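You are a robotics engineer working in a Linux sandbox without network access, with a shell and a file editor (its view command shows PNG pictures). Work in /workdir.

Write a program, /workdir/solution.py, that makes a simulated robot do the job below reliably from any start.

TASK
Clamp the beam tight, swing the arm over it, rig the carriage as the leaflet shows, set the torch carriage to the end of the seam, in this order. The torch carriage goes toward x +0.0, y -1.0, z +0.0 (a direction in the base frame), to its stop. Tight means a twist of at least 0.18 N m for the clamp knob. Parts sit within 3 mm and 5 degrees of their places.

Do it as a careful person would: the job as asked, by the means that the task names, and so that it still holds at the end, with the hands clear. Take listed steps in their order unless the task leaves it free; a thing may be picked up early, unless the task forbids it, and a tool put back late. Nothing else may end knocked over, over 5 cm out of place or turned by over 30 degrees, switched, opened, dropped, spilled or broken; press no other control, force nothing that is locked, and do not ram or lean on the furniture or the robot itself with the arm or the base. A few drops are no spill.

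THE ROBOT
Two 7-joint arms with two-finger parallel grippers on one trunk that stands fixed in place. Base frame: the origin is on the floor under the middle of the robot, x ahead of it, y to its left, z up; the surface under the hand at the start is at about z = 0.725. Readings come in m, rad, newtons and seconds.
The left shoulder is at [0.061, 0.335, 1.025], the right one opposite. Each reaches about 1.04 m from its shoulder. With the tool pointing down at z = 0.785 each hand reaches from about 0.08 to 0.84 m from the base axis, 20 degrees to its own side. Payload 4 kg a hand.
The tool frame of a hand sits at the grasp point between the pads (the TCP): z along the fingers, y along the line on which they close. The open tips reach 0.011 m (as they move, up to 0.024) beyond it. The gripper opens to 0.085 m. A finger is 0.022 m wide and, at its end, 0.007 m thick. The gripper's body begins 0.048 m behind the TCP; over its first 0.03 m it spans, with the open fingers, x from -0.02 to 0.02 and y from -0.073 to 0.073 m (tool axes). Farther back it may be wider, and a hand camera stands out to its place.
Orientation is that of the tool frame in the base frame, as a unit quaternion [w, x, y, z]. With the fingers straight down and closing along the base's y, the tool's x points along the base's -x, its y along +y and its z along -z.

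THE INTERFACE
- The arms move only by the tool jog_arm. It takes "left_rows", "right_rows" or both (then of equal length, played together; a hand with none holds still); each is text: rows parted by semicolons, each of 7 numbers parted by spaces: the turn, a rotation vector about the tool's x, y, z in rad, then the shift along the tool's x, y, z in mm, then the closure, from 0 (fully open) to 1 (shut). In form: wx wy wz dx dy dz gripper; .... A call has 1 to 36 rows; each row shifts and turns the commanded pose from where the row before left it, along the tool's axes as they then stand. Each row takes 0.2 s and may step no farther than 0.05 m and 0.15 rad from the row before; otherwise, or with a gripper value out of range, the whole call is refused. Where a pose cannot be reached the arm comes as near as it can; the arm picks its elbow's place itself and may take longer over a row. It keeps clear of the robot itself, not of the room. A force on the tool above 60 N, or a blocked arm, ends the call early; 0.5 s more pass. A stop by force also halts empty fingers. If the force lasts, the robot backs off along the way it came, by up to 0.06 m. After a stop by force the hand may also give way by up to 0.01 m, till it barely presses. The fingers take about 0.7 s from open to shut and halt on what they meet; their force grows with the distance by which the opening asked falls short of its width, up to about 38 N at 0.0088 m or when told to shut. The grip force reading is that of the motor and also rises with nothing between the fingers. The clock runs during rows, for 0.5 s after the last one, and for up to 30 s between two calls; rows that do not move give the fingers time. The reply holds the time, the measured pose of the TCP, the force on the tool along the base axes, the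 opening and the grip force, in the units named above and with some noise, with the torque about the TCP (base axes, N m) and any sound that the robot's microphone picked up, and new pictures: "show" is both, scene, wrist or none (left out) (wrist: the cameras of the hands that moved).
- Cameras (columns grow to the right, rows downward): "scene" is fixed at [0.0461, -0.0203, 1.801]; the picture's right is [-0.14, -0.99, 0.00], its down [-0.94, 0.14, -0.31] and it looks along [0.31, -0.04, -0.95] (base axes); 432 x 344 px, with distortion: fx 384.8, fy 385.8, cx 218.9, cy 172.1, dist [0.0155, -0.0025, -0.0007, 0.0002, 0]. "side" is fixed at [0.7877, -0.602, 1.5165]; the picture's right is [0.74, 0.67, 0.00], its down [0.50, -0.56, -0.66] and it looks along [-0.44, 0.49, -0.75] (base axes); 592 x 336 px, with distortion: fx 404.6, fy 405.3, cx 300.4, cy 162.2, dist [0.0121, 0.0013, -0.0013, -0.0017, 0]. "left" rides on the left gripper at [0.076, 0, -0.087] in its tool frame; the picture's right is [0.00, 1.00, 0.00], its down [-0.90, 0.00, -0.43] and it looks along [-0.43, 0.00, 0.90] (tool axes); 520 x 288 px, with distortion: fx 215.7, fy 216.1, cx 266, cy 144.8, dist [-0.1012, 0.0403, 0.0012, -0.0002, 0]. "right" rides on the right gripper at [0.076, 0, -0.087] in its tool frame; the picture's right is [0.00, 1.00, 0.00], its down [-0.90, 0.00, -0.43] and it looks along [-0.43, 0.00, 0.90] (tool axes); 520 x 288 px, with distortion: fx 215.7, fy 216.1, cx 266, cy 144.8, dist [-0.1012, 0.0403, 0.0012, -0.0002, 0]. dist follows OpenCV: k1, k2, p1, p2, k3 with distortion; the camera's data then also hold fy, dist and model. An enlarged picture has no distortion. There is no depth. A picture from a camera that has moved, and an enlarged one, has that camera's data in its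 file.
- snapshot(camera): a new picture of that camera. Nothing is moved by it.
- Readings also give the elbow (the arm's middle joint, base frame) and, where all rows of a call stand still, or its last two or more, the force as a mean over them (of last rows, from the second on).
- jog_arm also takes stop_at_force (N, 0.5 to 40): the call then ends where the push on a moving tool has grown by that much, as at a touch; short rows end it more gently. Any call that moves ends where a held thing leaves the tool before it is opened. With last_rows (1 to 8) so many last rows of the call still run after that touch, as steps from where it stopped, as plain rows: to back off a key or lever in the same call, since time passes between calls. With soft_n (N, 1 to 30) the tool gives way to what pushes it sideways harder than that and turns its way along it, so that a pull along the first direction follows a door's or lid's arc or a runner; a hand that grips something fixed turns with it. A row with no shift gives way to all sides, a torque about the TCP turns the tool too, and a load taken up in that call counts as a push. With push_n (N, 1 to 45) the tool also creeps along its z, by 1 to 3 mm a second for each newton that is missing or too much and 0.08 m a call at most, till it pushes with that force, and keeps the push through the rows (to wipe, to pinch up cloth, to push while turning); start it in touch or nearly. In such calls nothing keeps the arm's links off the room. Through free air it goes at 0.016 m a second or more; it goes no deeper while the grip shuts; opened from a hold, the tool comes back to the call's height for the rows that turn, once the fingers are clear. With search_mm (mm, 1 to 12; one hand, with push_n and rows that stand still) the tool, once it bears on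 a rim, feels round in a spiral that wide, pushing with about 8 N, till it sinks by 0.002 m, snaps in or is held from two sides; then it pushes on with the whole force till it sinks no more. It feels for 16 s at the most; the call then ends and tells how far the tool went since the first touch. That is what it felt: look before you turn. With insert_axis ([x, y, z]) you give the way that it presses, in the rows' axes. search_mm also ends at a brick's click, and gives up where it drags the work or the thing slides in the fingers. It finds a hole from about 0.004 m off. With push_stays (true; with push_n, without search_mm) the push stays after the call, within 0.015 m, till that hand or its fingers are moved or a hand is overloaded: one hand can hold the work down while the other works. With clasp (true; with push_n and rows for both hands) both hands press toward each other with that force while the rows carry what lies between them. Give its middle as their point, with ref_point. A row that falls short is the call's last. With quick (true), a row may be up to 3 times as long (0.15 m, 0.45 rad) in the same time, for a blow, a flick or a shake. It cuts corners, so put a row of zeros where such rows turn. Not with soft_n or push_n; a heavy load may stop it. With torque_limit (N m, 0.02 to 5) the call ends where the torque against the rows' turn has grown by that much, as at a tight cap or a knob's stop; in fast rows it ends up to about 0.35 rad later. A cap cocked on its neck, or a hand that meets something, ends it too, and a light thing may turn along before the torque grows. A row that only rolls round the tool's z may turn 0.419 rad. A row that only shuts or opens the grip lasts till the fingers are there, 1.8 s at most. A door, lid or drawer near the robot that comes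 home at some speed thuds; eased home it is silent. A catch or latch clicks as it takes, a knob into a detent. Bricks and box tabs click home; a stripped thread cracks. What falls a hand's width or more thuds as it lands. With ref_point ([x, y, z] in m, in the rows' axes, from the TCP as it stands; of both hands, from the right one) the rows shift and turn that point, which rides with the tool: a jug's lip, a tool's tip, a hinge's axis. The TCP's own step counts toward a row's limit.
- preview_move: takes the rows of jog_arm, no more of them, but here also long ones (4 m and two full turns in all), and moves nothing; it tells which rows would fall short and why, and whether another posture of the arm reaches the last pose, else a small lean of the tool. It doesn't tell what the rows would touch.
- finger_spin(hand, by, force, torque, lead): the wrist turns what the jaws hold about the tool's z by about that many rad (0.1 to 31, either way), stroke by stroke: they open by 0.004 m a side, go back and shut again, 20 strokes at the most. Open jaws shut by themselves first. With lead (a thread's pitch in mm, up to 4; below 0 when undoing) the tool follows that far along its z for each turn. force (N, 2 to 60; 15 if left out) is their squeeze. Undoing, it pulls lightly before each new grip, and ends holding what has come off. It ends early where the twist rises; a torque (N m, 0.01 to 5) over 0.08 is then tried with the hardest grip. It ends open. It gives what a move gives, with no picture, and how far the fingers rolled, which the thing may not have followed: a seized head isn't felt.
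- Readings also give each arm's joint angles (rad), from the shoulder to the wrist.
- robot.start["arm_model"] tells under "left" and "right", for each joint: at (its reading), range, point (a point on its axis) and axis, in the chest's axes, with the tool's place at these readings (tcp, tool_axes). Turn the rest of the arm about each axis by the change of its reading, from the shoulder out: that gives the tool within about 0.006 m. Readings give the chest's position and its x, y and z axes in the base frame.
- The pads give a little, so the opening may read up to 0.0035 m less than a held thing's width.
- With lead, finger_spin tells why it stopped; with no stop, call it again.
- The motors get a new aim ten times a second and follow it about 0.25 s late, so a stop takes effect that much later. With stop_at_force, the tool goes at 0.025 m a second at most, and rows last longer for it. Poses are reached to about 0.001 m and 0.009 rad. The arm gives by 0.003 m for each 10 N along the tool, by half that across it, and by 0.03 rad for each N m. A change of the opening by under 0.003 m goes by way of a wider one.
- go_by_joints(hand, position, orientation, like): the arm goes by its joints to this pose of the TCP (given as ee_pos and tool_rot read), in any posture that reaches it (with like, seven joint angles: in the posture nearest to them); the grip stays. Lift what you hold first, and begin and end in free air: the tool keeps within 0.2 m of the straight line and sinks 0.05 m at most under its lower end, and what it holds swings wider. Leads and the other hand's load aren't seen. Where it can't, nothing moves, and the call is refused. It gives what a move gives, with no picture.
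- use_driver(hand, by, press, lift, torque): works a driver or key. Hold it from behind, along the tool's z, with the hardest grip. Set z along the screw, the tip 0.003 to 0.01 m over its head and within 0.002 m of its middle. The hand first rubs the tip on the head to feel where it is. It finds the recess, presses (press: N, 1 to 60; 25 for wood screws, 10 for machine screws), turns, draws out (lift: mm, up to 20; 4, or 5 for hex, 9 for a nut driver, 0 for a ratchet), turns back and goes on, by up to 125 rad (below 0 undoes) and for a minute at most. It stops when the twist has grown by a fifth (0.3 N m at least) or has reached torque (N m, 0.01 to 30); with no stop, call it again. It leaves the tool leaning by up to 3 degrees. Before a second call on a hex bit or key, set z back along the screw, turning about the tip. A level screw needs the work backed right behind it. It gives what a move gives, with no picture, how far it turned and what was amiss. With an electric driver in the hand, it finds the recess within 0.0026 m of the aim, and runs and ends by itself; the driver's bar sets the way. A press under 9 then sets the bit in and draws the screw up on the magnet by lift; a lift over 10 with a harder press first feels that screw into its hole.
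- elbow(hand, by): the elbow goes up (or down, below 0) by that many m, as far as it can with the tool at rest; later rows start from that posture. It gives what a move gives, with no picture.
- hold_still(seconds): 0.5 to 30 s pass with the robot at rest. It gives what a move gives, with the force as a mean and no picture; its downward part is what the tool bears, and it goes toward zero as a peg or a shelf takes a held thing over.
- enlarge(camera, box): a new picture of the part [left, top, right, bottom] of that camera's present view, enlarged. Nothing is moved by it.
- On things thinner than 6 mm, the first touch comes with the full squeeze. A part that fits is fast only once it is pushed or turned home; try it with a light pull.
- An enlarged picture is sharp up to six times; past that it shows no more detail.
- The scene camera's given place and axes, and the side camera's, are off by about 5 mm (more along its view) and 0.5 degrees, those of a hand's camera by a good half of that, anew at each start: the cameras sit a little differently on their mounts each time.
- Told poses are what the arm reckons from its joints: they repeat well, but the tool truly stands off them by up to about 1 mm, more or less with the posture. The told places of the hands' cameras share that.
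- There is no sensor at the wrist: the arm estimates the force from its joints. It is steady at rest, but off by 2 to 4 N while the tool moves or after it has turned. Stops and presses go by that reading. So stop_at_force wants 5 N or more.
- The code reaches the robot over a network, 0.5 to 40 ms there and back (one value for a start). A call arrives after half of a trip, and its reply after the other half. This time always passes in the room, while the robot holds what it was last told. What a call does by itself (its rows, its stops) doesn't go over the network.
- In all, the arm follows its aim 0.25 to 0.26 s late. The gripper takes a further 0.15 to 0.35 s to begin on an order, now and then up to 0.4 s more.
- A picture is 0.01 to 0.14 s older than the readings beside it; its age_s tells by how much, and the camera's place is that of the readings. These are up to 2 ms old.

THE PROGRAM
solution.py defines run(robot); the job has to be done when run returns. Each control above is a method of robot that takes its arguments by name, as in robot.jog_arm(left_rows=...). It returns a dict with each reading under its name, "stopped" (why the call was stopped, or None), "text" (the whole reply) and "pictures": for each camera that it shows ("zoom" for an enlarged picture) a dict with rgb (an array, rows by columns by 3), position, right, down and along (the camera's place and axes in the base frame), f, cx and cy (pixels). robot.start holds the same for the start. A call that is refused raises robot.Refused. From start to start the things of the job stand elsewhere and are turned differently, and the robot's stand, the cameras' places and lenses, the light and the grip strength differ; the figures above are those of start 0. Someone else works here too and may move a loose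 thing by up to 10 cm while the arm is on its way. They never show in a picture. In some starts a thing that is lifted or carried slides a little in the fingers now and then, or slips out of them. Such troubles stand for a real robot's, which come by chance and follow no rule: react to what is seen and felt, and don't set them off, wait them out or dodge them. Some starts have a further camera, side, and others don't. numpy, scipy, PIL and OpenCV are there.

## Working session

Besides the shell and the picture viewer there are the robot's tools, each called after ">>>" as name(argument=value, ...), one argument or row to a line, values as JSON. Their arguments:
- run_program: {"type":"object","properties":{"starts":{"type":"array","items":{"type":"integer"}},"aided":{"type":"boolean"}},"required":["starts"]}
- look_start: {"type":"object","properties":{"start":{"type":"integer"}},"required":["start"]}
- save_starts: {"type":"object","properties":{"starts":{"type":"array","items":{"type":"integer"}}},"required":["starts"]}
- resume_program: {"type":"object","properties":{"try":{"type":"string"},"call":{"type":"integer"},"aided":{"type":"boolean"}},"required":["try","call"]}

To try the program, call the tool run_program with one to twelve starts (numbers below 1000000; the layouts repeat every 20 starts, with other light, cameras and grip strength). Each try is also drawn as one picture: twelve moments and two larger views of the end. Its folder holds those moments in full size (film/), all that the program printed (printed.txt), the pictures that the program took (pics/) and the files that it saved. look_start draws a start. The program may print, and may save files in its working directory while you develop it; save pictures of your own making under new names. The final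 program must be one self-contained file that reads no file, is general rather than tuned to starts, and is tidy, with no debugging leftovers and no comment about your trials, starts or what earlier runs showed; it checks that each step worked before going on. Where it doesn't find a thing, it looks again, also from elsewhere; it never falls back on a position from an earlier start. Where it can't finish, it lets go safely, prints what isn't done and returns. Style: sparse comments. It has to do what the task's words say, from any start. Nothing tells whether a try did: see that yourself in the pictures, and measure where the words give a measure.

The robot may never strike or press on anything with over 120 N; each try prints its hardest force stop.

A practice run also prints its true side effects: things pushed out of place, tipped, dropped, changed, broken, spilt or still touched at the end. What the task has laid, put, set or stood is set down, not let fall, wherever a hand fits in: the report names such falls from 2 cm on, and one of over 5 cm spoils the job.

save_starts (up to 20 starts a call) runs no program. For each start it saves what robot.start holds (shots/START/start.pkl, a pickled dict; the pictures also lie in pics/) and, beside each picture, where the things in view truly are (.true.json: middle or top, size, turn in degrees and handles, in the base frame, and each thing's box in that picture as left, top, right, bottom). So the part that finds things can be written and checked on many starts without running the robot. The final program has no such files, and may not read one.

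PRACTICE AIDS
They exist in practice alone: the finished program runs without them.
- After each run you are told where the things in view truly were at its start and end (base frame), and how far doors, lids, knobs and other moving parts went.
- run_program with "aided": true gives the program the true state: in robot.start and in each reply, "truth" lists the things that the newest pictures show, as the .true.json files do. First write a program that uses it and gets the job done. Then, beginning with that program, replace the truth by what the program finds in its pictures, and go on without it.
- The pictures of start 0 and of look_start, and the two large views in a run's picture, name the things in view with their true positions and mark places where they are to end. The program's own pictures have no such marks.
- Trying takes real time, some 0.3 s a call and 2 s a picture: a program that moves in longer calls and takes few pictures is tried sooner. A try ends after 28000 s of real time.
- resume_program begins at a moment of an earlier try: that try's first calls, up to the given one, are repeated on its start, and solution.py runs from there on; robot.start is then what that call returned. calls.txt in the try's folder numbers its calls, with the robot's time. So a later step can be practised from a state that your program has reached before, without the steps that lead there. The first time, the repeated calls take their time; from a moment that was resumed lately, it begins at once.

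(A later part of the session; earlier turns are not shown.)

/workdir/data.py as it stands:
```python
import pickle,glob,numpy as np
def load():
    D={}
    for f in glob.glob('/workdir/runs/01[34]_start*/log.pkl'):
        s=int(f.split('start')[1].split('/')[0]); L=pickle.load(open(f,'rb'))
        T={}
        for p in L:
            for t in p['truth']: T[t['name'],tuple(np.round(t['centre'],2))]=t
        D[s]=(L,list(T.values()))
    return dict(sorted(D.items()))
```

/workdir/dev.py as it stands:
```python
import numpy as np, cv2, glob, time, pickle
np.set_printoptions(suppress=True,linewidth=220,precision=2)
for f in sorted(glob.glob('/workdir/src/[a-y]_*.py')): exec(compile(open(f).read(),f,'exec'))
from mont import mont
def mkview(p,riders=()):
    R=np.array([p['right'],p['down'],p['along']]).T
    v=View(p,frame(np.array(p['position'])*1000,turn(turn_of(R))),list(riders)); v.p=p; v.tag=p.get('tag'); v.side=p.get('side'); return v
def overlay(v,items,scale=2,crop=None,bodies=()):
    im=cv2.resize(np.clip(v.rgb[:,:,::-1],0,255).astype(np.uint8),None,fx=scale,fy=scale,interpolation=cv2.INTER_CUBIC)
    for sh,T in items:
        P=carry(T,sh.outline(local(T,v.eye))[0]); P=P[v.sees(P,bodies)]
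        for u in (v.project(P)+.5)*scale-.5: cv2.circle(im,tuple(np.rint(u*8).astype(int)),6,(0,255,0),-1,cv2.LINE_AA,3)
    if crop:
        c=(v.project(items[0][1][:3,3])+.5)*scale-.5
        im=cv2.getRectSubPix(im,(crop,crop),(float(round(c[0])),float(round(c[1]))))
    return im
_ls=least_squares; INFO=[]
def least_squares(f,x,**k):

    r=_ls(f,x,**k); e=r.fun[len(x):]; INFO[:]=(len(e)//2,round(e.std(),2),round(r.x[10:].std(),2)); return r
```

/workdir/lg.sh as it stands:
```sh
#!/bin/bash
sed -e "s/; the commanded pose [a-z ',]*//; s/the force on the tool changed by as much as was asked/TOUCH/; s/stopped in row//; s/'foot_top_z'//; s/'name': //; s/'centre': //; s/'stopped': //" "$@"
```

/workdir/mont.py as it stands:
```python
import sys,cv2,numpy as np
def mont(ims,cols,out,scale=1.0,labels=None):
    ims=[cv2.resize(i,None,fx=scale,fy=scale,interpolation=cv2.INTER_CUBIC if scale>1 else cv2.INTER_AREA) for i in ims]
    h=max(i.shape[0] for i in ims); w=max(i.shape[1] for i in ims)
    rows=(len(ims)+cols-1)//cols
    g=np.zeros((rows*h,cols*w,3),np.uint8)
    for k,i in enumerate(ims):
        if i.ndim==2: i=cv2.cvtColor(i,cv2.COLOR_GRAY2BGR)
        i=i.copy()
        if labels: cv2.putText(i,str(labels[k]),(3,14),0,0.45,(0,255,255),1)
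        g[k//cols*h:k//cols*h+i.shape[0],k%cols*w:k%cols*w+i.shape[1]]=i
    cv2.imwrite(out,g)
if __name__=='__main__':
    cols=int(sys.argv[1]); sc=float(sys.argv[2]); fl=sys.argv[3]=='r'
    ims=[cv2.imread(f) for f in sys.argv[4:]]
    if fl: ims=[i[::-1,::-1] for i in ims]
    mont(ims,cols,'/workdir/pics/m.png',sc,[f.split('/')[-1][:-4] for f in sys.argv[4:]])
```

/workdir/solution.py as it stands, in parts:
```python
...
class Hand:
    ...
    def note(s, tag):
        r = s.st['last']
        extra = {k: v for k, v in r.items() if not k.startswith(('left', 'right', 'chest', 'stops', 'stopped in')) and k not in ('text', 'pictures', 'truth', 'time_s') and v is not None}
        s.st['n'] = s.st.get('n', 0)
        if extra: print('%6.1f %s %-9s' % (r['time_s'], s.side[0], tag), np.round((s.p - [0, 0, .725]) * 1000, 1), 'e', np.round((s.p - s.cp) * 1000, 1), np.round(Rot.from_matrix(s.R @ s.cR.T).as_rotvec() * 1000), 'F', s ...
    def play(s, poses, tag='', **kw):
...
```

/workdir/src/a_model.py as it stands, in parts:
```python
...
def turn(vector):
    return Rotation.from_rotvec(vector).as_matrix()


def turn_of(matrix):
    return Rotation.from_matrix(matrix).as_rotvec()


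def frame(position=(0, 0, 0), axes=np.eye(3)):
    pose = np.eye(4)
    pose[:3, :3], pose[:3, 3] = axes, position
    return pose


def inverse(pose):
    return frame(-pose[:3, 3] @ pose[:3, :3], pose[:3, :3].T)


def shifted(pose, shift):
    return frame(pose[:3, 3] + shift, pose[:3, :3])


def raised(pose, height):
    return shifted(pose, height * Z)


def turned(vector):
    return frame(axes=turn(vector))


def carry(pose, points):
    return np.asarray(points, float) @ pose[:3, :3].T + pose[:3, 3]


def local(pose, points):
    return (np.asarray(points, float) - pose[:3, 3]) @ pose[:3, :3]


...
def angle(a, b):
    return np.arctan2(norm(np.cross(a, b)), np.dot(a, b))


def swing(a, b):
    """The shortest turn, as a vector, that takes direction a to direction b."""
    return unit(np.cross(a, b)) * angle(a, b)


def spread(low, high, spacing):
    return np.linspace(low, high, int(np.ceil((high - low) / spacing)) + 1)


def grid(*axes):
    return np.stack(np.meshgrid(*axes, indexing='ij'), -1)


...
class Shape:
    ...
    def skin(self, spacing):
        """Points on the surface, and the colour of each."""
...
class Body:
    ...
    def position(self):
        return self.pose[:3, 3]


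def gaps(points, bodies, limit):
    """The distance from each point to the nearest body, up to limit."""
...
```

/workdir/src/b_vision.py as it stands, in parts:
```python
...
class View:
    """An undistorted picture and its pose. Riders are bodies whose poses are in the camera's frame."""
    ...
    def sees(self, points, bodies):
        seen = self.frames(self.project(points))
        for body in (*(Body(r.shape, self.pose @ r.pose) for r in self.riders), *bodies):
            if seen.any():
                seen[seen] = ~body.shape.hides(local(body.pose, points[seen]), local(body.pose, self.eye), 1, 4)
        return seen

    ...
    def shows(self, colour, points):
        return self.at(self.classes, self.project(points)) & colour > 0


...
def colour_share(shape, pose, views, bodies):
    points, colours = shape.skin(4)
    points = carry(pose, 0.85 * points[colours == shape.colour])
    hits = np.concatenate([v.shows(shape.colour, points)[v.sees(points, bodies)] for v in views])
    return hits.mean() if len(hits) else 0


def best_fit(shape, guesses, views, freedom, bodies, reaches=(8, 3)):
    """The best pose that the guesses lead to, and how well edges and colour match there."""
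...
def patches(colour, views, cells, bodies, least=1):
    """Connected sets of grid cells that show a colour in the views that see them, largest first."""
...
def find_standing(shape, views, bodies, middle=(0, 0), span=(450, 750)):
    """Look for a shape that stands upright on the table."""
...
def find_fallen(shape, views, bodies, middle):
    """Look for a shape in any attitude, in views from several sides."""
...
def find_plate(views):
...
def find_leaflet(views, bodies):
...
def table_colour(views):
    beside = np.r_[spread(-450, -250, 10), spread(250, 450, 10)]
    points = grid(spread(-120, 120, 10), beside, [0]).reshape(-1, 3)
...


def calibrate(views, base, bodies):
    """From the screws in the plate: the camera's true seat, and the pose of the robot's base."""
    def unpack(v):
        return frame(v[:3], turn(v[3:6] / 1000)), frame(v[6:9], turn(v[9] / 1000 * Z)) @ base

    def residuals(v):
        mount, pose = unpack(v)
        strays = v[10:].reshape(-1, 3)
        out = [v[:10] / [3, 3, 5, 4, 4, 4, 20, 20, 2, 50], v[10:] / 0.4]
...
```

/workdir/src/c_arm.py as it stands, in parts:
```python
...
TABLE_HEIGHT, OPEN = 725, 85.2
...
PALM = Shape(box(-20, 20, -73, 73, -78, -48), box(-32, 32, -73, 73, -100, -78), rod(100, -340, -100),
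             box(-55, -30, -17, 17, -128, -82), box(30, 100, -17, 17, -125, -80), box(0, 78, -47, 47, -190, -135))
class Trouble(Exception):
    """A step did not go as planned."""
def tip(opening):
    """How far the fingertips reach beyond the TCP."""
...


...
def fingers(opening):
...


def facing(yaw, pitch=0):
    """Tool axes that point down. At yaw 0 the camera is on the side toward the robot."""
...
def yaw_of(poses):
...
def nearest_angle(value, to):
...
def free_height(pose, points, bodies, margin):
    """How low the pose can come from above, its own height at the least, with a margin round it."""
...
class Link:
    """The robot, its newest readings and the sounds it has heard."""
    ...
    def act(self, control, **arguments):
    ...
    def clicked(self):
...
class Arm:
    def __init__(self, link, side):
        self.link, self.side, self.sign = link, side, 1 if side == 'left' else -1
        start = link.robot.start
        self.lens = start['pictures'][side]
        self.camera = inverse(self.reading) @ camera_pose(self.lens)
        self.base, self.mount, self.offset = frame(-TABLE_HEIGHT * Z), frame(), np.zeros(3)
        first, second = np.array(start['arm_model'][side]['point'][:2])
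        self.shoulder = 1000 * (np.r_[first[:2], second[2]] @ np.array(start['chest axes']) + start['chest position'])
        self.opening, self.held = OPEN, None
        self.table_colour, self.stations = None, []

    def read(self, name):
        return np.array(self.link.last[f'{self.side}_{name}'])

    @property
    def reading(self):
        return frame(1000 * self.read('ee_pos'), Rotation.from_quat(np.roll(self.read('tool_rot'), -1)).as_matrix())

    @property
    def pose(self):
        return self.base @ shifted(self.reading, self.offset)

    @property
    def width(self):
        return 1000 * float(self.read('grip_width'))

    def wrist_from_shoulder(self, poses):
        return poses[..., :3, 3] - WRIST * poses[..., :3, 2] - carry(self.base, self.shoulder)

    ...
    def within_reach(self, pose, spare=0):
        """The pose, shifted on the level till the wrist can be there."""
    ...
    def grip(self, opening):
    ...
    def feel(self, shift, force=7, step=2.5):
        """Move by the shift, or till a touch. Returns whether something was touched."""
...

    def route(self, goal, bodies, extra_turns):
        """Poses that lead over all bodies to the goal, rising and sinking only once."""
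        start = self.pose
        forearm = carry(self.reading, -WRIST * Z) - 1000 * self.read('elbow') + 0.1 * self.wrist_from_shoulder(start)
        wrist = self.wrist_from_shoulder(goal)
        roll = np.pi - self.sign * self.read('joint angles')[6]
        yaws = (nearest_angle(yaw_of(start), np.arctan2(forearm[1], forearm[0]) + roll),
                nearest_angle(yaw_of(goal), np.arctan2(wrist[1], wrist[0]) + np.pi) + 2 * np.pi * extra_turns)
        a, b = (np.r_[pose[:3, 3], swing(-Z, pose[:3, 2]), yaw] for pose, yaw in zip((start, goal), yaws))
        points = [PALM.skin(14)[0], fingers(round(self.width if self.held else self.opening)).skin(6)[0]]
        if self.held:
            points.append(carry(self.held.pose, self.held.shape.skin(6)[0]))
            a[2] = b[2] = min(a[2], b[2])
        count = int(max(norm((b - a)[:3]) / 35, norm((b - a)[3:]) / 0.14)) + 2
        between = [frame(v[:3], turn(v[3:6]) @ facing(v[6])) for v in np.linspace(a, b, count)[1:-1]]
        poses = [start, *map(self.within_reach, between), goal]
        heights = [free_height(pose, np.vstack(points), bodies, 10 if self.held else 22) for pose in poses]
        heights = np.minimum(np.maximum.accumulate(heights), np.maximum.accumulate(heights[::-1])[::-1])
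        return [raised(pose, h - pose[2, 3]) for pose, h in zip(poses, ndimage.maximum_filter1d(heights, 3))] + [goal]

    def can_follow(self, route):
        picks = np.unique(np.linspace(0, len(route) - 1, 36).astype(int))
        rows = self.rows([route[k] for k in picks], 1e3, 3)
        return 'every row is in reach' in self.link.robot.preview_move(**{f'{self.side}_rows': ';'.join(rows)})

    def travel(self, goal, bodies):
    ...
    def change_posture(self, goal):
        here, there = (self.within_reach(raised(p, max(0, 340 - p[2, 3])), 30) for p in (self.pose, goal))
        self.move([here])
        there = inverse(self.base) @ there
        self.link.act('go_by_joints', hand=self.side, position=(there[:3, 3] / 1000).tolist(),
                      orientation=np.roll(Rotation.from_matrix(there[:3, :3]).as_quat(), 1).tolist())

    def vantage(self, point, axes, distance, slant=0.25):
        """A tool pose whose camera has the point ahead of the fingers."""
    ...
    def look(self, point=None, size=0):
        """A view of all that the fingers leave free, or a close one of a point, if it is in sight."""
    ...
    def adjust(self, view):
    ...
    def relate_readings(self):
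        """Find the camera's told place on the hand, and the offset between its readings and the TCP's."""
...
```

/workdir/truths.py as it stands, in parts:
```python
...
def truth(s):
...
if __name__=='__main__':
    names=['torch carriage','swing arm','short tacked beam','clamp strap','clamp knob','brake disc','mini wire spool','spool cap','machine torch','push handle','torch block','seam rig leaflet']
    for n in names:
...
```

```bash
cd /workdir && cat > src/d_plan.py <<'E'


# ---------------------------------------------------------------- grasps

FINGER_ROOM, BACK_OFF = 14, 60

# The grasp is the tool's pose in the part's frame; start and goal are the part's poses.
Plan = namedtuple('Plan', 'cost arm grasp width start goal')


class Part(Body):
    """A loose part. It meets its seat at rise above it, and may rest at slack till it is driven home."""

    def __init__(self, name, shape, mount, seat, rise, slack=0, clicks=False, flips=False):
        super().__init__(shape)
        self.name, self.mount, self.seat = name, mount, seat
        self.rise, self.slack, self.clicks = rise, slack, clicks
        self.known = self.fitted = self.clicked = False
        spins = np.linspace(0, 2 * np.pi, 24 if shape.is_round else 2, endpoint=False)
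        self.symmetries = np.array([turned(a * Z) @ turned(np.pi * k * X) for a in spins for k in range(1 + flips)])
        self.size = (shape.high - shape.low).max()

    @property
    def goal(self):
        return self.mount.pose @ self.seat

    def ends(self, pose):
        axis = Z if self.shape.is_round else X
        return carry(pose, [self.shape.low * axis, self.shape.high * axis])

    def sits(self, slack):
        for pose in self.pose @ self.symmetries:
            off = self.ends(pose) - self.ends(self.goal)
            if pose[2, 2] > 0.98 and norm(off - np.outer(np.clip(off[:, 2], 0, slack), Z), axis=1).max() < 3:
                return True
        return False


@lru_cache(None)
def grasps(shape, rolls=(0,)):
    """Costs, grasps and widths, cheapest first. The cost grows as the pads cover less of the part."""
    found = []
    for roll, pitch, aside, depth in product(rolls, range(-24, 24), (0, -6, 6), spread(-4, 11, 1.5)):
        half_width, half_height = shape.half[0, [2, 1] if roll else [1, 2]]
        end = tip(2 * half_width)
        grasp = frame(axes=facing(0, pitch * np.pi / 24)) @ frame((aside, 0, depth - end))
        x, _, z = local(grasp, np.outer(spread(-half_height, half_height, 0.5), Z)).T
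        bite = np.clip(np.minimum(11 - abs(x), end - z) / 4, 0, 1).sum() / 2
        if bite > 2.5:
            found.append((24 / bite + abs(aside) / 8, turned(roll * X) @ grasp, round(2 * half_width)))
    return sorted(found, key=lambda g: g[0])


def crowding(pose, width, bodies, from_above):
    """A cost for how near the hand comes to bodies on its way in and out; infinite if it meets one."""
    def room(shape, spacing, shifts, limit):
        points = carry(pose, shape.skin(spacing)[0])
        return gaps(np.vstack([points + shift for shift in shifts]), bodies, limit).min()

    spread_fingers, back = fingers(width + FINGER_ROOM), -pose[:3, 2]
    if room(fingers(width), 5, [0], 2) < 1.4 or room(spread_fingers, 5, [0], 2) < 1.4 or room(PALM, 14, [0], 5) < 4:
        return np.inf
    way = [5 * back, 30 * back] + [BACK_OFF * back + height * Z for height in (0, 40, 80)]
    if from_above and back[2] < 0.999:
        way += [height * Z for height in (20, 60, 100)]
    near, far = room(spread_fingers, 5, way, 7), room(PALM, 14, way, 22)
    return (7 - near) / 3 + (22 - far) / 12 if near > 2 and far > 4 else np.inf


def tips_clear(poses, width):
    corners = grid((-11, 11), (-width / 2 - 7, width / 2 + 7), [tip(width)], [1]).reshape(-1, 4)
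    return (poses[:, 2] @ corners.T).min(1) > 1.9


def easiest(poses, strain, width, bodies, limit, from_above=False):
    """The cost and the index of the best of the tool poses, if one costs less than the limit."""
    strain, index = np.where(tips_clear(poses, width), strain, np.inf), None
    for k in np.argsort(strain):
        if strain[k] >= limit:
            break
        cost = strain[k] + crowding(poses[k], width, bodies, from_above)
        if cost < limit:
            limit, index = cost, k
    return limit, index


def plan_carry(arms, part, goals, bodies, rolls=(0,)):
    """The easiest way for one hand to take the part where it lies and bring it to one of the goals."""
    best, limit = None, np.inf
    starts, goals = part.pose @ part.symmetries, np.array(goals)
    for (cost, grasp, width), arm in product(grasps(part.shape, rolls), arms):
        taking, putting = arm.strain(starts @ grasp), 1.5 * arm.strain(goals @ grasp)
        if cost + taking.min() + putting.min() >= limit:
            continue
        take, start = easiest(starts @ grasp, taking, width, bodies, limit - cost - putting.min())
        if start is None or part.shape.distance(carry(grasp, PALM.skin(14)[0])).min() < 8:
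            continue
        putting += 0.1 * abs(nearest_angle(yaw_of(goals @ grasp) - yaw_of(starts[start] @ grasp), 0))
        put, goal = easiest(goals @ grasp, putting, width, bodies, limit - cost - take, True)
        if goal is not None:
            best = Plan(cost + take + put, arm, grasp, width, starts[start], goals[goal])
            limit = best.cost - 0.15
    return best


def plan_hold(arms, part, bodies, shift=(0, 0, 0), along_axis=False):
    """The easiest way to hold a fitted part, and to go on holding it over a shift."""
    best, limit = None, np.inf
    starts = part.pose @ part.symmetries
    for (cost, grasp, width), arm in product(grasps(part.shape), arms):
        if along_axis and norm(grasp[:2, 2:]) > 1e-6:
            continue
        poses = starts @ grasp
        strain = arm.strain(poses) + arm.strain(frame(shift) @ poses)
        hold, k = easiest(poses, strain, width, bodies, limit - cost)
        if k is not None:
            best = Plan(cost + hold, arm, grasp, width, starts[k], shifted(starts[k], shift))
            limit = best.cost - 0.15
    return best
E
cat > src/e_scene.py <<'E'


# ---------------------------------------------------------------- scene

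FOUND = 0.4
SURVEY = [(420, 560), (540, 400), (580, 240), (560, 80), (340, 150)]
SURVEY_HEIGHT = 1100


class Scene:
    """What is known of the table, and the looking that keeps it up to date."""

    def __init__(self, robot):
        self.link = Link(robot)
        self.arms = [Arm(self.link, side) for side in ('left', 'right')]
        self.table, self.rig, self.carriage = (Body(shape, frame()) for shape in (TABLE_TOP, RIG, CARRIAGE))
        self.swing_arm = Body(SWING_ARM, frame((RAIL_X, PIVOT_Y, 0)))
        self.leaflet, self.block = Body(LEAFLET), Body(BLOCK)
        rig, carriage = self.rig, self.carriage
        self.beam = Part('beam', BEAM, rig, frame((BEAM_X, 0, 34.5), turn(np.pi / 2 * Z)), 17)
        self.straps = [Part('clamp strap', STRAP, rig, frame((STUD_X, y, 53)), 24, flips=True)
                       for y in (-STUD_Y, STUD_Y)]
        self.knobs = [Part('clamp knob', KNOB, rig, frame((STUD_X, y, 67.5)), 12, 7, flips=True)
                      for y in (STUD_Y, -STUD_Y)]
        self.disc = Part('brake disc', DISC, carriage, frame((RAIL_X, SPINDLE_Y, 57)), 45, flips=True)
        self.spool = Part('wire spool', SPOOL, carriage, frame((RAIL_X, SPINDLE_Y, 75)), 35, flips=True)
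        self.cap = Part('spool cap', CAP, carriage, frame((RAIL_X, SPINDLE_Y, 96)), 9, 3, clicks=True)
        self.handle = Part('push handle', HANDLE, carriage, frame((RAIL_X, SOCKET_Y, 77)), 15, 6, clicks=True)
        self.torch = Part('torch', TORCH, carriage, frame((BEAM_X, PIVOT_Y, 165)), 88, 5, clicks=True)
        self.on_table = [self.beam, self.spool, *self.straps, self.disc, *self.knobs, self.cap]
        self.parts = [*self.on_table, self.handle, self.torch]

    def bodies(self, *but):
        bodies = [self.table, self.rig, self.carriage, self.swing_arm, self.leaflet, self.block]
        bodies += [part for part in self.parts if part.known]
        return [body for body in bodies if body.pose is not None and body not in but]

    @staticmethod
    def lookout(arm, station):
        return arm.base @ frame((station[0], arm.sign * station[1], SURVEY_HEIGHT), facing(arm.sign * np.pi / 2))

    def park(self, arm):
        rest = self.lookout(arm, SURVEY[0])
        if norm((arm.pose - rest)[:3, 3]) > 30:
            arm.travel(rest, self.bodies())

    def go(self, arm, pose):
        for other in self.arms:
            if other is not arm:
                self.park(other)
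        arm.travel(pose, self.bodies())

    def go_to_see(self, arm, point, axes, distance, slant=0.25):
        pose = arm.vantage(point, axes, distance, slant)
        self.go(arm, arm.within_reach(raised(pose, free_height(pose, arm.points, self.bodies(), 22) - pose[2, 3])))

    def survey(self):
        views = {arm: [] for arm in self.arms}
        for arm in sorted(self.arms, key=lambda a: a.sign * a.reading[1, 3]):
            for station in SURVEY[::-1]:
                arm.opening = OPEN
                self.go(arm, self.lookout(arm, station))
                views[arm].append(arm.look())
        return views

    def explore(self):
        for arm in sorted(self.arms, key=lambda a: -a.sign * a.reading[1, 3]):
            arm.move([raised(arm.pose, max(0, SURVEY_HEIGHT - arm.reading[2, 3]))])
            self.park(arm)
        for _ in range(2):
            own = self.survey()
            views = sum(own.values(), [])
            plate = find_plate(views)
            if plate is not None:
                break
        else:
            raise Trouble('the rig is not in sight')
        for arm in self.arms:
            arm.base = inverse(plate) @ arm.base
            arm.table_colour = table_colour([arm.adjust(view) for view in own[arm]])
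            own[arm] = [arm.adjust(view) for view in own[arm]]
        self.find_tall_things(views)
        for arm in self.arms:
            self.calibrate(arm, own[arm])
        self.find_tall_things(views)
        for part in self.on_table:
            self.note(part, *find_standing(part.shape, views, self.bodies()))
        for a, b in (self.straps, self.knobs):
            if a.known and b.known and (a.position - b.position) @ (a.goal - b.goal)[:3, 3] < 0:
                a.pose, b.pose = b.pose, a.pose

    def calibrate(self, arm, survey):
        s, views = arm.sign, list(survey)
        for distance in (310, 270):
            for y, yaw, pitch in ((210, -1.7, 0), (0, 0, 0), (210, 0, 0.5), (210, 1.7, 0), (210, 1.57, -0.5),
                                  (-210, 1.3, -0.5)):
                self.go_to_see(arm, np.array([-36, s * y, 14]), facing(np.pi + s * yaw, pitch), distance, 0.37)
                views += [arm.look((-36, s * end, 14), 160) for end in ([y] if y else [-210, 210])]
            found = calibrate(views, arm.base, self.bodies())
            if found:
                arm.mount, arm.base = found
                arm.relate_readings()
                return [arm.adjust(view) for view in survey]
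        raise Trouble('the screws of the rig are not in sight')

    @staticmethod
    def note(body, pose, quality, least=FOUND):
        if quality > least:
            body.pose, body.known = pose, True
        return quality > least

    def find_tall_things(self, views):
        self.note(self.leaflet, *find_leaflet(views, self.bodies(self.leaflet)), 0.12)
        self.find_block(views)

    def find_block(self, views, *region):
        others = self.bodies(self.block, self.handle, self.torch)
        if self.note(self.block, *find_standing(BLOCK, views, others, *region), 0.25):
            for part, seat in ((self.handle, (35, 0, 25)), (self.torch, (-30, 0, 20))):
                guesses = [self.block.pose @ turned(yaw * Z) @ frame(seat) for yaw in (0, np.pi)]
                if not part.fitted:
                    self.note(part, *best_fit(part.shape, guesses, views, SLIDING, others), 0.25)

    def refresh(self, views, spot):
        """Follow up loose things near a spot that are no longer where they were."""
        for body in (self.block, *(part for part in self.on_table if part.known and not part.fitted)):
            if body.pose is None or norm((body.position - spot)[:2]) > 320:
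                continue
            others = self.bodies(body)
            in_sight = any(view.sees(body.position[None], others)[0] for view in views)
            if in_sight and best_fit(body.shape, [body.pose], views, FLAT, others, (4,))[1] > FOUND:
                continue
            if body is not self.block:
                self.note(body, *find_standing(body.shape, views, others, body.position, 2 * [110 + body.size / 2]), 0.5)
            elif in_sight:
                self.find_block(views, body.position, (190, 190))

    def look_around(self, spot):
        spot = np.r_[spot[:2], 20]
        arm = min(self.arms, key=lambda a: abs(norm((spot - carry(a.base, a.shoulder))[:2]) - 420))
        out = spot - carry(arm.base, arm.shoulder)
        views = []
        for roll in (-2.3, -0.8, 0.8, 2.3):
            arm.opening = OPEN
            self.go_to_see(arm, spot, facing(np.arctan2(out[1], out[0]) + np.pi + roll, -0.15), 320)
            views.append(arm.look())
        self.refresh(views, spot)
        return views

    def leads(self, part):
        """Spots where a missing part may be: where it was last, then wherever its colour shows."""
        last = np.zeros(3) if part.pose is None else part.position
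        if part.pose is not None:
            yield last
        views = sum(self.survey().values(), [])
        self.find_block(views)
        if part.known or self.note(part, *find_standing(part.shape, views, self.bodies(part))):
            yield part.position
        cells = grid(spread(-260, 450, 3), spread(-750, 750, 3), [15])
        spots = [patch.mean(0) for patch in patches(part.shape.colour, views, cells, self.bodies(part))
                 if 100 < 9 * len(patch) < 120 * part.size]
        yield from sorted(spots, key=lambda spot: norm(spot - last))[:4]

    def hunt(self, part):
        for spot in self.leads(part):
            views, others = self.look_around(spot), self.bodies(part)
            guesses = [pose for pose in (part.pose, raised(part.goal, part.slack)) if pose is not None]
            found = max(best_fit(part.shape, guesses, views, FREE, others),
                        find_standing(part.shape, views, others, spot, 2 * [200 + part.size / 2]),
                        find_fallen(part.shape, views, others, spot), key=lambda f: f[1])
            if self.note(part, *found, 0.33):
                return
        part.known = False
        raise Trouble(f'the {part.name} is not in sight')

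    def examine(self, part, views):
        """Measure the part's pose anew in close views. Returns how far it is from where it was thought."""
        before = part.pose
        pose, quality = best_fit(part.shape, [before], views, FREE, self.bodies(part), (8, 3, 2))
        if not self.note(part, pose, quality, 0.3):
            part.known = False
            raise Trouble(f'the {part.name} is not where it was')
        return norm(part.ends(pose) - part.ends(before), axis=1).max()

    def move_carriage(self, y):
        shift = (np.clip(y, -TRAVEL, 0) - self.carriage.position[1]) * Y
        for body in (self.carriage, self.swing_arm, *(p for p in self.parts if p.fitted and p.mount is self.carriage)):
            body.pose = shifted(body.pose, shift)

    def sight_carriage(self, arm, axes):
        """Measure where the carriage stands, and return the angle of its arm."""
        middle = carry(self.swing_arm.pose, (0, -30, 100))
        self.go_to_see(arm, middle, axes, 300)
        views = [arm.look(middle, 260)]
        guesses = [frame(y * Y) for y in spread(-TRAVEL, 0, 11)]
        pose, quality = best_fit(CARRIAGE, guesses, views, (0, 10, 0, 0, 0, 0), self.bodies(self.carriage, self.rig))
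        if quality < 0.2:
            raise Trouble('the carriage is not in sight')
        self.move_carriage(pose[1, 3])
        guesses = [frame(self.swing_arm.position, turn(-a * Z)) for a in spread(0, np.pi / 2, 0.12)]
        if not self.note(self.swing_arm, *best_fit(SWING_ARM, guesses, views, (0, 0, 0, 0, 0, 0.2), []), 0.2):
            raise Trouble('the swing arm is not in sight')
        return -turn_of(self.swing_arm.pose[:3, :3])[2]
E
cat > src/f_job.py <<'E'


# ---------------------------------------------------------------- the job

KNOB_TORQUE, THREAD_PITCH = 0.3, 1.25
ATTEMPTS = 7


class Job(Scene):
    def steps(self):
        rigging = (self.disc, self.spool, self.cap, self.handle, self.torch)
        return [*((f'fit the {p.name}', self.fit_part, p) for p in (self.beam, *self.straps)),
                *(('fit and tighten the clamp knob', self.tighten, knob) for knob in self.knobs),
                ('swing the arm over the beam', self.swing_over),
                *((f'fit the {p.name}', self.fit_part, p) for p in rigging),
                ('run the carriage to the end of the seam', self.run_carriage)]

    def persist(self, step, *arguments):
        reason = 'it did not take'
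        for _ in range(ATTEMPTS):
            try:
                if step(*arguments):
                    return
            except Trouble as trouble:
                reason = str(trouble)
                self.let_go()
        raise Trouble(reason)

    def let_go(self):
        """Set down whatever a hand still holds, and draw the hands back."""
        for arm in self.arms:
            if arm.held and arm.width > 6:
                try:
                    self.set_down(arm, self.taken_from)
                except Trouble:
                    arm.sink(0)
            if arm.opening < arm.width - 2 or arm.held:
                self.release(arm)

    def release(self, arm):
        if arm.held:
            self.taken.pose, arm.held = arm.pose @ arm.held.pose, None
        arm.grip(arm.width + FINGER_ROOM)
        arm.move(3 * [arm.pose @ frame(-BACK_OFF * Z)], 12)

    def fit_part(self, part):
        """One try at bringing a part to its seat, or nearer to that. Returns whether it sits."""
        def done():
            return part.sits(0) and part.clicked if part.clicks else part.sits(part.slack)

        if not part.known:
            self.hunt(part)
        if not done():
            plan, to_seat = self.approach(part)
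            self.take(part, plan)
            if to_seat:
                self.insert(plan.arm, part, plan.goal)
            else:
                self.set_down(plan.arm, plan.goal)
            self.release(plan.arm)
            views = [plan.arm.look(part.position, part.size + 50)]
            self.examine(part, views + self.close_views(plan.arm, part, plan.arm.pose[:3, :3]))
        part.fitted = done()
        if part.fitted:
            part.pose = raised(part.goal, 0 if part.sits(0) else part.slack)
        return part.fitted

    def plan(self, part):
        """A plan to the part's seat, or else to a place from where there will be one."""
        bodies = self.bodies(part)
        plan = plan_carry(self.arms, part, part.goal @ part.symmetries, bodies)
        if plan:
            return plan, True
        raise Trouble(f'there is no way to grasp the {part.name}')

    def close_views(self, arm, part, axes):
        views = []
        ends = part.ends(part.pose)
        for point in ends if norm((ends[0] - ends[1])[:2]) > 100 else [part.position]:
            self.go_to_see(arm, point, axes, 190, 0.12)
            views.append(arm.look(point, min(part.size, 70) + 50))
        return views

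    def approach(self, part):
        """Bring a hand over the part, looking on the way, till the plan fits what it sees."""
        for first in (True, False, False):
            plan, to_seat = self.plan(part)
            arm, part.pose = plan.arm, plan.start
            axes = (plan.start @ plan.grasp)[:3, :3]
            arm.opening = OPEN
            if first:
                before = [(body, body.pose) for body in self.bodies()]
                self.go_to_see(arm, part.position, axes, 330)
                self.refresh([arm.look()], part.position)
                if any(body.pose is not pose for body, pose in before):
                    continue
            views = self.close_views(arm, part, axes)
            arm.opening = plan.width + FINGER_ROOM
            self.go(arm, plan.start @ plan.grasp @ frame(-BACK_OFF * Z))
            last = [arm.look(part.position, part.size + 50)]
            moved = self.examine(part, views + last)
            if last[0].sees(part.position[None], self.bodies(part))[0]:
                if colour_share(part.shape, part.pose, last, self.bodies(part)) < 0.15:
                    part.known = False
                    raise Trouble(f'the {part.name} has been moved')
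            if moved < 6:
                return plan, to_seat
        raise Trouble(f'the {part.name} does not lie still')

    def reach_in(self, arm, pose):
        for back in (35, 24):
            arm.move(2 * [pose @ frame(-back * Z)], 8)
        for _ in range(2):
            if not arm.move([pose], 4, stop_at_force=8):
                return
        if norm((arm.pose - pose)[:3, 3]) > 2.5:
            arm.move([pose @ frame(-BACK_OFF * Z)], 12)
            raise Trouble('something is in the way of the fingers')
        arm.move([raised(arm.pose, 1.5)])

    def take(self, part, plan):
        arm = plan.arm
        part.known = part.clicked = False
        self.reach_in(arm, part.pose @ plan.grasp)
        arm.grip(0)
        if abs(arm.width - plan.width + 1) > 3.5:
            raise Trouble(f'the fingers did not close on the {part.name}')
        held = inverse(arm.pose) @ part.pose
        across = Y - held[1, 2] * held[:3, 2] if part.shape.is_round else (held @ plan.grasp)[:3, 1]
        arm.held = Body(part.shape, frame(held[:3, 3] * [1, 0, 1], turn(swing(across, Y)) @ held[:3, :3]))
        self.taken, self.taken_from = part, part.pose
        lifted = raised(arm.pose, self.depth_of(part.shape, part.pose) + 6)
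        back = -BACK_OFF * lifted[:3, 2] * [1, 1, 0]
        arm.move([lifted, arm.within_reach(shifted(lifted, back + norm(back) / 3 * Z))], 8)

    def depth_of(self, shape, pose):
        """How far a shape has to rise from a pose to be free."""
        points = carry(pose, shape.skin(5)[0])
        return next((h for h in range(5, 150, 5) if gaps(points + h * Z, self.bodies(), 4).min() > 3), 150)

    def check_hold(self, arm):
        """See whether the held part has slid in the fingers."""
        if arm.width < 6:
            raise Trouble('the part has slipped out')
        hand, shape = arm.pose, arm.held.shape
        thought = hand @ arm.held.pose
        view = arm.look(carry(thought, (shape.low + shape.high) / 2), 90)
        freedom = np.kron(np.eye(2), hand[:3, :3]) * [5, 0.5, 5, 0.01, 0.15, 0.01]
        pose, support = fit(shape, thought, [view], freedom, self.bodies(), (8, 3, 1.5))
        if support > 0.25 and norm(self.taken.ends(pose) - self.taken.ends(thought), axis=1).max() > 2.5:
            arm.held.pose = inverse(hand) @ pose

    def lower(self, arm, goal, rise, slack):
        """Lower the held part to a goal that it meets at rise above it. Returns whether it got there."""
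        self.check_hold(arm)
        target = goal @ inverse(arm.held.pose)
        for height in (11, 7, 3.5):
            arm.move(2 * [raised(target, rise + height)], 4)
        arm.sink(target[2, 3] - 6)
        if rise and arm.pose[2, 3] > target[2, 3] + slack + 2.5:
            arm.move([arm.pose], push_n=10, search_mm=4, insert_axis=(-Z @ arm.pose[:3, :3]).tolist())
            arm.sink(target[2, 3] - 6)
        if arm.pose[2, 3] < target[2, 3] + slack + 2.5:
            return True
        arm.move(3 * [raised(arm.pose, target[2, 3] + rise + 18 - arm.pose[2, 3])], 6)
        return False

    def set_down(self, arm, goal):
        rise = self.depth_of(arm.held.shape, goal) - 5
        self.go(arm, raised(goal, rise + 18) @ inverse(arm.held.pose))
        if not any(self.lower(arm, goal, rise, 3) for _ in range(2)):
            raise Trouble('the part cannot be set down there')

    def insert(self, arm, part, goal):
        self.go(arm, raised(goal, part.rise + 18) @ inverse(arm.held.pose))
        self.link.sounds.clear()
        if not any(self.lower(arm, goal, part.rise, part.slack) for _ in range(3)):
            raise Trouble(f'the {part.name} does not go in')
        for force in (20, 26, 32) if part.clicks else ():
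            arm.feel(-25 * Z, force, 1.5)
            part.clicked = self.link.clicked()
            if part.clicked:
                break

    def hold(self, part, **options):
        """Bring open fingers round a fitted part."""
        plan = plan_hold(self.arms, part, self.bodies(part), **options)
        if not plan:
            raise Trouble(f'the {part.name} is out of reach')
        plan.arm.opening = plan.width + FINGER_ROOM
        self.go(plan.arm, plan.start @ plan.grasp @ frame(-BACK_OFF * Z))
        self.reach_in(plan.arm, plan.start @ plan.grasp)
        return plan.arm

    def tighten(self, knob):
        if not self.fit_part(knob):
            return False
        arm = self.hold(knob, along_axis=True)
        for _ in range(6):
            arm.move(2 * [frame((*knob.goal[:2, 3], arm.pose[2, 3]), facing(yaw_of(arm.pose)))])
            stop = self.link.act('finger_spin', hand=arm.side, by=31, force=15, torque=KNOB_TORQUE, lead=THREAD_PITCH)
            if stop:
                break
        arm.move(3 * [raised(arm.pose, BACK_OFF)], 12)
        knob.pose = knob.goal
        views = [arm.look(knob.position, 80)]
        self.examine(knob, views + self.close_views(arm, knob, facing(np.pi)))
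        tight = 'rose to the torque' in stop and knob.sits(0)
        if tight:
            knob.pose = knob.goal
        return tight

    def swing_over(self):
        def grasp(swung):
            turning = frame(self.swing_arm.position, turn(-swung * Z))
            return turning @ frame((0, -70, 131 + tip(19)), facing(1.5 * np.pi))

        arm = min(self.arms, key=lambda a: a.strain(np.array([grasp(0), grasp(np.pi / 2)])).sum())
        arm.opening = OPEN
        start = self.sight_carriage(arm, grasp(0)[:3, :3])
        arm.opening = 36
        self.go(arm, raised(grasp(start), BACK_OFF))
        self.reach_in(arm, grasp(start))
        arm.grip(19)
        nearly = max(start, np.radians(84))
        arm.move([grasp(a) for a in spread(start, nearly, 0.07)])
        stopped = arm.move([grasp(a) for a in spread(nearly, np.radians(97), 0.018)], stop_at_force=6)
        self.release(arm)
        arm.opening = OPEN
        if abs(self.sight_carriage(arm, facing(np.pi)) - np.pi / 2) > 0.03 or not stopped:
            return False
        self.swing_arm.pose = frame(self.swing_arm.position, turn(-np.pi / 2 * Z))
        return True

    def run_carriage(self):
        way = -TRAVEL * Y - self.carriage.position
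        arm = self.hold(self.handle, shift=way)
        arm.grip(18)
        start = arm.pose
        arm.move([shifted(start, way + 10 * Y)], 8, soft_n=10)
        stopped = arm.feel(-25 * Y, 9, 2)
        self.move_carriage(self.carriage.position[1] + (arm.pose - start)[1, 3])
        self.release(arm)
        arm.opening = OPEN
        self.sight_carriage(arm, facing(np.pi))
        return stopped and self.carriage.position[1] < 2 - TRAVEL


def run(robot):
    job = Job(robot)
    steps = job.steps()
    try:
        job.explore()
        while steps:
            job.persist(*steps[0][1:])
            del steps[0]
    except Trouble as trouble:
        print(f'Stopped because {trouble}. Not done: {"; ".join(step[0] for step in steps)}.')
    for arm in job.arms:
        try:
            job.park(arm)
        except Trouble as trouble:
            print(f'The {arm.side} hand is not parked: {trouble}.')
E
python3 - <<'E'
s=open('/workdir/src/c_arm.py').read()
s=s.replace('''        points = [PALM.skin(14)[0], fingers(round(self.width if self.held else self.opening)).skin(6)[0]]
        if self.held:
            points.append(carry(self.held.pose, self.held.shape.skin(6)[0]))
''','''        if self.held:
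''').replace("free_height(pose, np.vstack(points), bodies","free_height(pose, self.points, bodies")
s=s.replace('''    def wrist_from_shoulder(''','''    @property
    def points(self):
        """Points on the hand and on what it holds, in the tool's frame."""
        points = [PALM.skin(14)[0], fingers(round(max(self.width, self.opening))).skin(7)[0]]
        return np.vstack(points + ([carry(self.held.pose, self.held.shape.skin(5)[0])] if self.held else []))

    def wrist_from_shoulder(''')
s=s.replace('''    def route(''','''    def sink(self, floor):
        """Go straight down till the hand or its load bears on something, or the TCP is at the floor."""
        for _ in range(4):
            height = self.pose[2, 3]
            if not self.feel((floor - height) * Z) or height - self.pose[2, 3] < 0.8 or self.pose[2, 3] < floor + 7:
                return

    def route(''')
open('/workdir/src/c_arm.py','w').write(s)
E
cat > src/z_debug.py <<'E'


# ================================================================ development log
import pickle, time, traceback, inspect as _insp
np.set_printoptions(suppress=True, precision=1, linewidth=250, floatmode='fixed')
_F = open('log.txt', 'w', buffering=1); _V = []; _S = {'n': 0, 'job': None, 'truth': []}; _EV = []
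def _log(*a): print(*a, file=_F)
def _ev(*a):
    _log('##', *a); _EV.append(' '.join(map(str, a)))
def _who():
    return '/'.join([f.function for f in _insp.stack(0)[2:12] if f.function not in ('act', 'move', 'w', 'g', '<genexpr>', '<listcomp>', 'persist', 'run', '_run_code', '<module>', '_run_module_as_main')][:3])
def _pp(T):
    return '%s y%.0f l%.0f' % (T[:3, 3], np.degrees(yaw_of(T)), np.degrees(angle(T[:3, 2], -Z)))
def _pq(T):
    return 'None' if T is None else '%s z%s x%.1f' % (T[:3, 3], np.round(T[:3, 2] * 57.3, 1), np.degrees(np.arctan2(T[1, 0], T[0, 0])))
class _Robot:
    def __init__(s, r): s.r = r; s.start = r.start; s.Refused = r.Refused
    def __getattr__(s, name):
        def g(**k):
            _S['n'] += 1
            r = getattr(s.r, name)(**k)
            if r.get('truth') and r.get('pictures'): _S['truth'] = r['truth']
            if name == 'preview_move' and 'every row is in reach' not in r: _ev('PREVIEW', _who(), r['text'][-170:])
            return r
        return g
def _wrap(cls, name, after):
    f = getattr(cls, name)
    def w(s, *a, **k):
        t = time.process_time(); r = f(s, *a, **k); _S['dt'] = time.process_time() - t
        after(s, r, *a, **k); return r
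    setattr(cls, name, w)
def _act(s, r, control, **k):
    side = k.get('hand') or ('left' if 'left_rows' in k else 'right')
    arm = _S['job'].arms[side == 'right']; L = s.last
    ex = {a: b for a, b in L.items() if not a.startswith(('left_', 'right_', 'chest', 'stops', 'stopped in')) and a not in ('text', 'pictures', 'truth', 'time_s') and b is not None}
    e = _S.pop('aim', None)
    e = '' if e is None else 'e%s r%s' % ((arm.pose - e)[:3, 3], np.rint(turn_of(arm.pose[:3, :3] @ e[:3, :3].T) * 1000).astype(int))
    _log('%4d %6.1f %s %-32s' % (_S['n'], L['time_s'], side[0], _who()), _pp(arm.pose), e, 'F', arm.read('contact_force'), 'w%.1f' % arm.width, 'q', arm.read('joint angles'),
         str(ex).replace('the force on the tool changed by as much as was asked', 'TOUCH') if ex else '')
    if 'search_mm' in k: _ev('search', _S['job'].taken.name)
    if 'thud' in str(L.get('heard')) or 'crack' in str(L.get('heard')): _ev(L['heard'])
    if control == 'go_by_joints': _ev('by_joints')
_wrap(Link, 'act', _act)
_mv = Arm.move
def move(s, poses, *a, **k):
    _S['aim'] = poses[-1]; return _mv(s, poses, *a, **k)
Arm.move = move
def _state():
    j = _S['job']; names = {id(v): k for k, v in globals().items() if isinstance(v, Shape)}
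    return [(names[id(b.shape)], b.pose) for b in j.bodies()]
_vi = View.__init__
def _init(s, picture, riders):
    _vi(s, picture, riders); s.picture = picture
View.__init__ = _init
def _look(s, v, *a):
    p = dict(v.picture); p['rgb'] = cv2.imencode('.jpg', p['rgb'][:, :, ::-1], [1, 98, cv2.IMWRITE_JPEG_SAMPLING_FACTOR, cv2.IMWRITE_JPEG_SAMPLING_FACTOR_444])[1]
    v.k = len(_V)
    _V.append(dict(p=p, n=_S['n'], side=s.side, who=_who(), pose=v.pose, hand=s.pose, w=s.width, tc=s.table_colour, rider=v.riders[0].pose, bodies=_state(), held=s.held and s.held.pose, truth=_S['truth'], base=s.base))
    _log('%4d view %d' % (_S['n'], v.k), _who())
_wrap(Arm, 'look', _look)
_wrap(Scene, 'calibrate', lambda s, r, arm, v: _log('CAL', arm.side, 'mount', arm.mount[:3, 3], turn_of(arm.mount[:3, :3]) * 1000, 'O', inverse(arm.base)[:3, 3], 'yaw %.1f' % (1000 * turn_of(arm.base[:3, :3])[2]), 'cam', arm.camera[:3, 3], 'off', arm.offset, '%.0fs' % _S['dt']))
_nt = Scene.note
def note(body, pose, quality, *a):
    old = body.pose; r = _nt(body, pose, quality, *a)
    _log('NOTE', _who(), getattr(body, 'name', ''), 'q%.2f' % quality, r, _pq(pose), '' if old is None or pose is None else 'd%s' % (pose - old)[:3, 3]); return r
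Scene.note = staticmethod(note)
_wrap(Job, 'plan', lambda s, r, part: _log('PLAN', part.name, r[0].arm.side, 'cost %.1f' % r[0].cost, 'seat', r[1], 'grasp', inverse(r[0].grasp)[:3, 3], 'pick', _pp(r[0].start @ r[0].grasp), 'put', _pp(r[0].goal @ r[0].grasp), '%.1fs' % _S['dt']))
_ft = fit
def fit(shape, pose, views, *a, **k):
    r = _ft(shape, pose, views, *a, **k)
    if _insp.currentframe().f_back.f_code.co_name == 'check_hold':
        j = _S['job']; H = [a for a in j.arms if a.held][0].pose[:3, :3]
        _log('HOLD', j.taken.name, 'view', views[0].k, 'sup %.2f' % r[1], 'd', (r[0] - pose)[:3, 3] @ H, 'deg', np.degrees(turn_of(r[0][:3, :3] @ pose[:3, :3].T)) @ H, 'foot', (j.taken.ends(r[0]) - j.taken.ends(pose))[0] @ H)
    return r
fit = fit
_ti = Trouble.__init__
def _tinit(s, m):
    _ti(s, m); _ev('%d TROUBLE' % _S['n'], m[:110])
Trouble.__init__ = _tinit
_wrap(Job, 'persist', lambda s, r, step, *a: _log('DONE', step.__name__, a and a[0].name))
_ji = Scene.__init__
def _jinit(s, r):
    _S['job'] = s; _ji(s, r)
Scene.__init__ = _jinit
_run = run
def run(robot):
    t = time.time()
    try: _run(_Robot(robot))
    except Exception:
        _log(traceback.format_exc()); print(traceback.format_exc()[-500:])
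    finally:
        pickle.dump(_V, open('views.pkl', 'wb'))
        print('t=%.0f real=%.0f cpu=%.0f' % (_S['job'].link.last['time_s'], time.time() - t, time.process_time()), ' | '.join(_EV)[:600])
E
cat > mk.sh <<'E'
#!/bin/bash
cd /workdir
if [ "$1" = final ]; then cat src/[a-y]_*.py > solution.py; else cat src/*.py > solution.py; fi
python3 -m py_compile solution.py && wc -l solution.py
E
chmod +x mk.sh; ./mk.sh
cat > t11.py <<'E'
# offline planner test on true layouts
from dev import *
from truths import truth
from data import load
import sys
D=load()
SH={'short tacked beam':(BEAM,0,0),'clamp strap':(STRAP,0,90),'clamp knob':(KNOB,0,0),'brake disc':(DISC,0,0),'mini wire spool':(SPOOL,0,0),'spool cap':(CAP,0,0),'push handle':(HANDLE,7.5,0),'machine torch':(TORCH,40,0),'torch block':(BLOCK,46.5,0)}
def tpose(t):
    sh,dz,dy=SH[t['name']]
    return frame([t['centre'][0]*1000,t['centre'][1]*1000,np.mean(t['foot_top_z'])*1000+dz],turn(np.radians(t['yaw']+dy)*Z))
class R: pass
def mkjob(s):
    r=R(); r.start=pickle.load(open(f'shots/{s}/start.pkl','rb')); j=Job(r)
    T=truth(s)+([t for t in D[s][1] if 'leaflet' in t['name']] if s in D else [])
    O=(np.array([t for t in T if t['name']=='torch carriage'][0]['centre'])-[.061,.125,.042])*1000
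    for a in j.arms: a.base=frame(-O)
    for sh in {v[0] for v in SH.values()}:
        P=sorted([shifted(tpose(t),-O) for t in T if t['name'] in SH and SH[t['name']][0] is sh],key=lambda p:p[1,3])
        for b,p in zip(sorted([b for b in j.parts+[j.block] if b.shape is sh],key=lambda b:getattr(b,'seat',frame())[1,3]),P): b.pose=p; b.known=True
    for t in T:
        if 'leaflet' in t['name']: j.leaflet.pose=frame(np.array(t['centre'])*1000-O,turn(np.radians(t['yaw']+90)*Z))@turned(-LEAFLET_SLOPE*Y)@frame((-162,0,0))
    return j
def pp(T): return '%d/%d'%(np.degrees(yaw_of(T)),round(np.degrees(angle(T[:3,2],-Z))))
if __name__=='__main__':
  for s in map(int,sys.argv[1:]):
    j=mkjob(s); o=[]; t0=time.time()
    for p in (j.beam,*j.straps,*j.knobs,j.disc,j.spool,j.cap,j.handle,j.torch):
        if p is j.disc: j.swing_arm.pose=j.swing_arm.pose@turned(-np.pi/2*Z)
        t=time.time()
        try:
            pl,_=j.plan(p)
            if pl.cost>7 or (pl.goal@pl.grasp)[2,2]>-0.999 or s==0: o.append('%s %s c%.1f %s>%s d%.0f,%.1f %.0fs'%(p.name.split()[-1],pl.arm.side[0],pl.cost,pp(pl.start@pl.grasp),pp(pl.goal@pl.grasp),inverse(pl.grasp)[0,3],tip(pl.width)-inverse(pl.grasp)[2,3],time.time()-t))
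        except Trouble as e: o.append(p.name+' NONE')
        p.pose=p.goal
        if p in j.knobs:
            p.pose=raised(p.goal,7); pl=plan_hold(j.arms,p,j.bodies(p),along_axis=True); p.pose=p.goal
            if not pl or pl.cost>4: o.append('spin %s'%(pl and (pl.arm.side,round(pl.cost,1)),))
    pl=plan_hold(j.arms,j.handle,j.bodies(j.handle),shift=-220*Y)
    print(s,'%.0fs'%(time.time()-t0),' | '.join(o),'| slide',pl and (pl.arm.side[0]+' '+pp(pl.start@pl.grasp)),flush=True)
E
export OMP_NUM_THREADS=1 OPENBLAS_NUM_THREADS=1; (timeout 550 python3 t11.py 0 1 2 3 4 5 6 7 8 9 > /tmp/a.txt 2>&1 & timeout 550 python3 t11.py 10 11 12 13 14 15 16 17 18 19 > /tmp/b.txt 2>&1; wait); cat /tmp/a.txt /tmp/b.txt
```

```text
1449 solution.py
0 13s beam r c1.3 -92/0>-90/0 d-0,9.5 1s | strap r c4.0 131/0>-180/0 d0,3.5 1s | strap l c4.9 104/0>-180/0 d0,3.5 1s | knob l c3.4 161/0>164/0 d0,6.5 1s | knob r c2.0 -160/0>-165/0 d0,6.5 1s | disc l c5.5 -176/0>-120/0 d0,2.0 1s | spool l c8.2 175/0>89/0 d0,6.5 1s | cap l c3.2 -164/0>119/0 d-0,5.0 1s | handle r c2.2 165/0>-90/0 d-0,11.0 3s | torch r c1.3 -179/0>180/0 d0,11.0 1s | slide r -90/0
1 12s strap r c6.3 175/8>180/8 d0,2.0 1s | knob l c6.4 -153/15>-150/15 d-0,3.5 1s | spool l c8.2 172/0>89/0 d0,6.5 1s | cap r c7.5 -83/7>-105/7 d-0,3.5 1s | slide l 89/0
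2 11s spool l c8.2 -167/0>-105/0 d0,6.5 1s | handle r c5.6 -167/15>-90/15 d-0,11.0 3s | torch r c4.2 -167/7>-135/7 d-0,11.0 1s | slide l 89/0
3 11s strap r c7.1 127/8>180/8 d0,2.0 1s | disc l c11.9 -178/15>-120/15 d6,0.5 1s | spool l c8.2 -179/0>89/0 d0,6.5 1s | slide r -90/0
4 11s spool l c8.2 -179/0>-105/0 d0,6.5 1s | handle l c5.7 132/7>-90/7 d-0,11.0 2s | slide l 89/0
5 12s strap r c6.8 144/8>-180/8 d0,2.0 1s | spool l c11.3 172/8>104/8 d-0,6.5 0s | slide r -90/0
6 10s spool l c8.2 176/0>89/0 d0,6.5 1s | slide r -90/0
7 8s spool l c8.2 173/0>89/0 d0,6.5 0s | slide r -90/0
8 9s strap r c6.9 -122/8>-180/8 d0,2.0 0s | spool l c8.3 -168/0>89/0 d0,6.5 1s | handle r c5.7 178/15>-105/15 d0,3.5 1s | torch r c4.2 -166/7>-165/7 d-0,11.0 1s | slide r -90/7
9 10s clamp strap NONE | spool l c8.2 -173/0>89/0 d0,6.5 0s | cap l c5.5 169/7>105/7 d-0,3.5 1s | slide r -90/0
10 13s spool l c8.3 -156/0>89/0 d0,6.5 1s | cap l c5.3 -163/7>-135/7 d-0,3.5 1s | slide r -90/0
11 16s spool l c8.3 -170/0>89/0 d0,6.5 1s | slide l 89/0
12 11s spool l c8.2 178/0>89/0 d0,6.5 1s | slide r -90/0
13 12s clamp strap NONE | disc l c11.9 -174/15>-120/15 d6,0.5 1s | spool l c8.3 -156/0>89/0 d0,6.5 1s | slide r -90/0
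14 11s spool l c8.2 152/0>89/0 d0,6.5 1s | slide r -90/0
15 12s strap l c6.9 150/8>180/8 d0,2.0 1s | knob l c6.8 178/15>-165/15 d-0,3.5 1s | spool l c8.3 -170/0>89/0 d0,6.5 1s | slide l 89/0
16 10s knob l c6.8 100/8>104/8 d0,5.0 1s | spool l c8.2 163/0>89/0 d0,6.5 1s | slide r -90/0
17 10s spool l c8.3 177/0>89/0 d0,6.5 1s | handle r c5.4 -171/7>-90/7 d-0,11.0 2s | slide l 89/0
18 10s spool l c8.2 -146/0>-105/0 d0,6.5 1s | handle l c6.5 151/15>-90/15 d-0,11.0 1s | torch l c5.4 136/15>135/15 d0,11.0 1s | slide l 89/0
19 9s disc l c9.0 -161/8>89/8 d-6,2.0 1s | spool l c8.8 178/0>-105/0 d0,6.5 1s | handle l c8.1 131/22>-105/22 d-0,11.0 1s | torch l c4.7 131/7>135/7 d-0,11.0 1s | slide l 89/0
```

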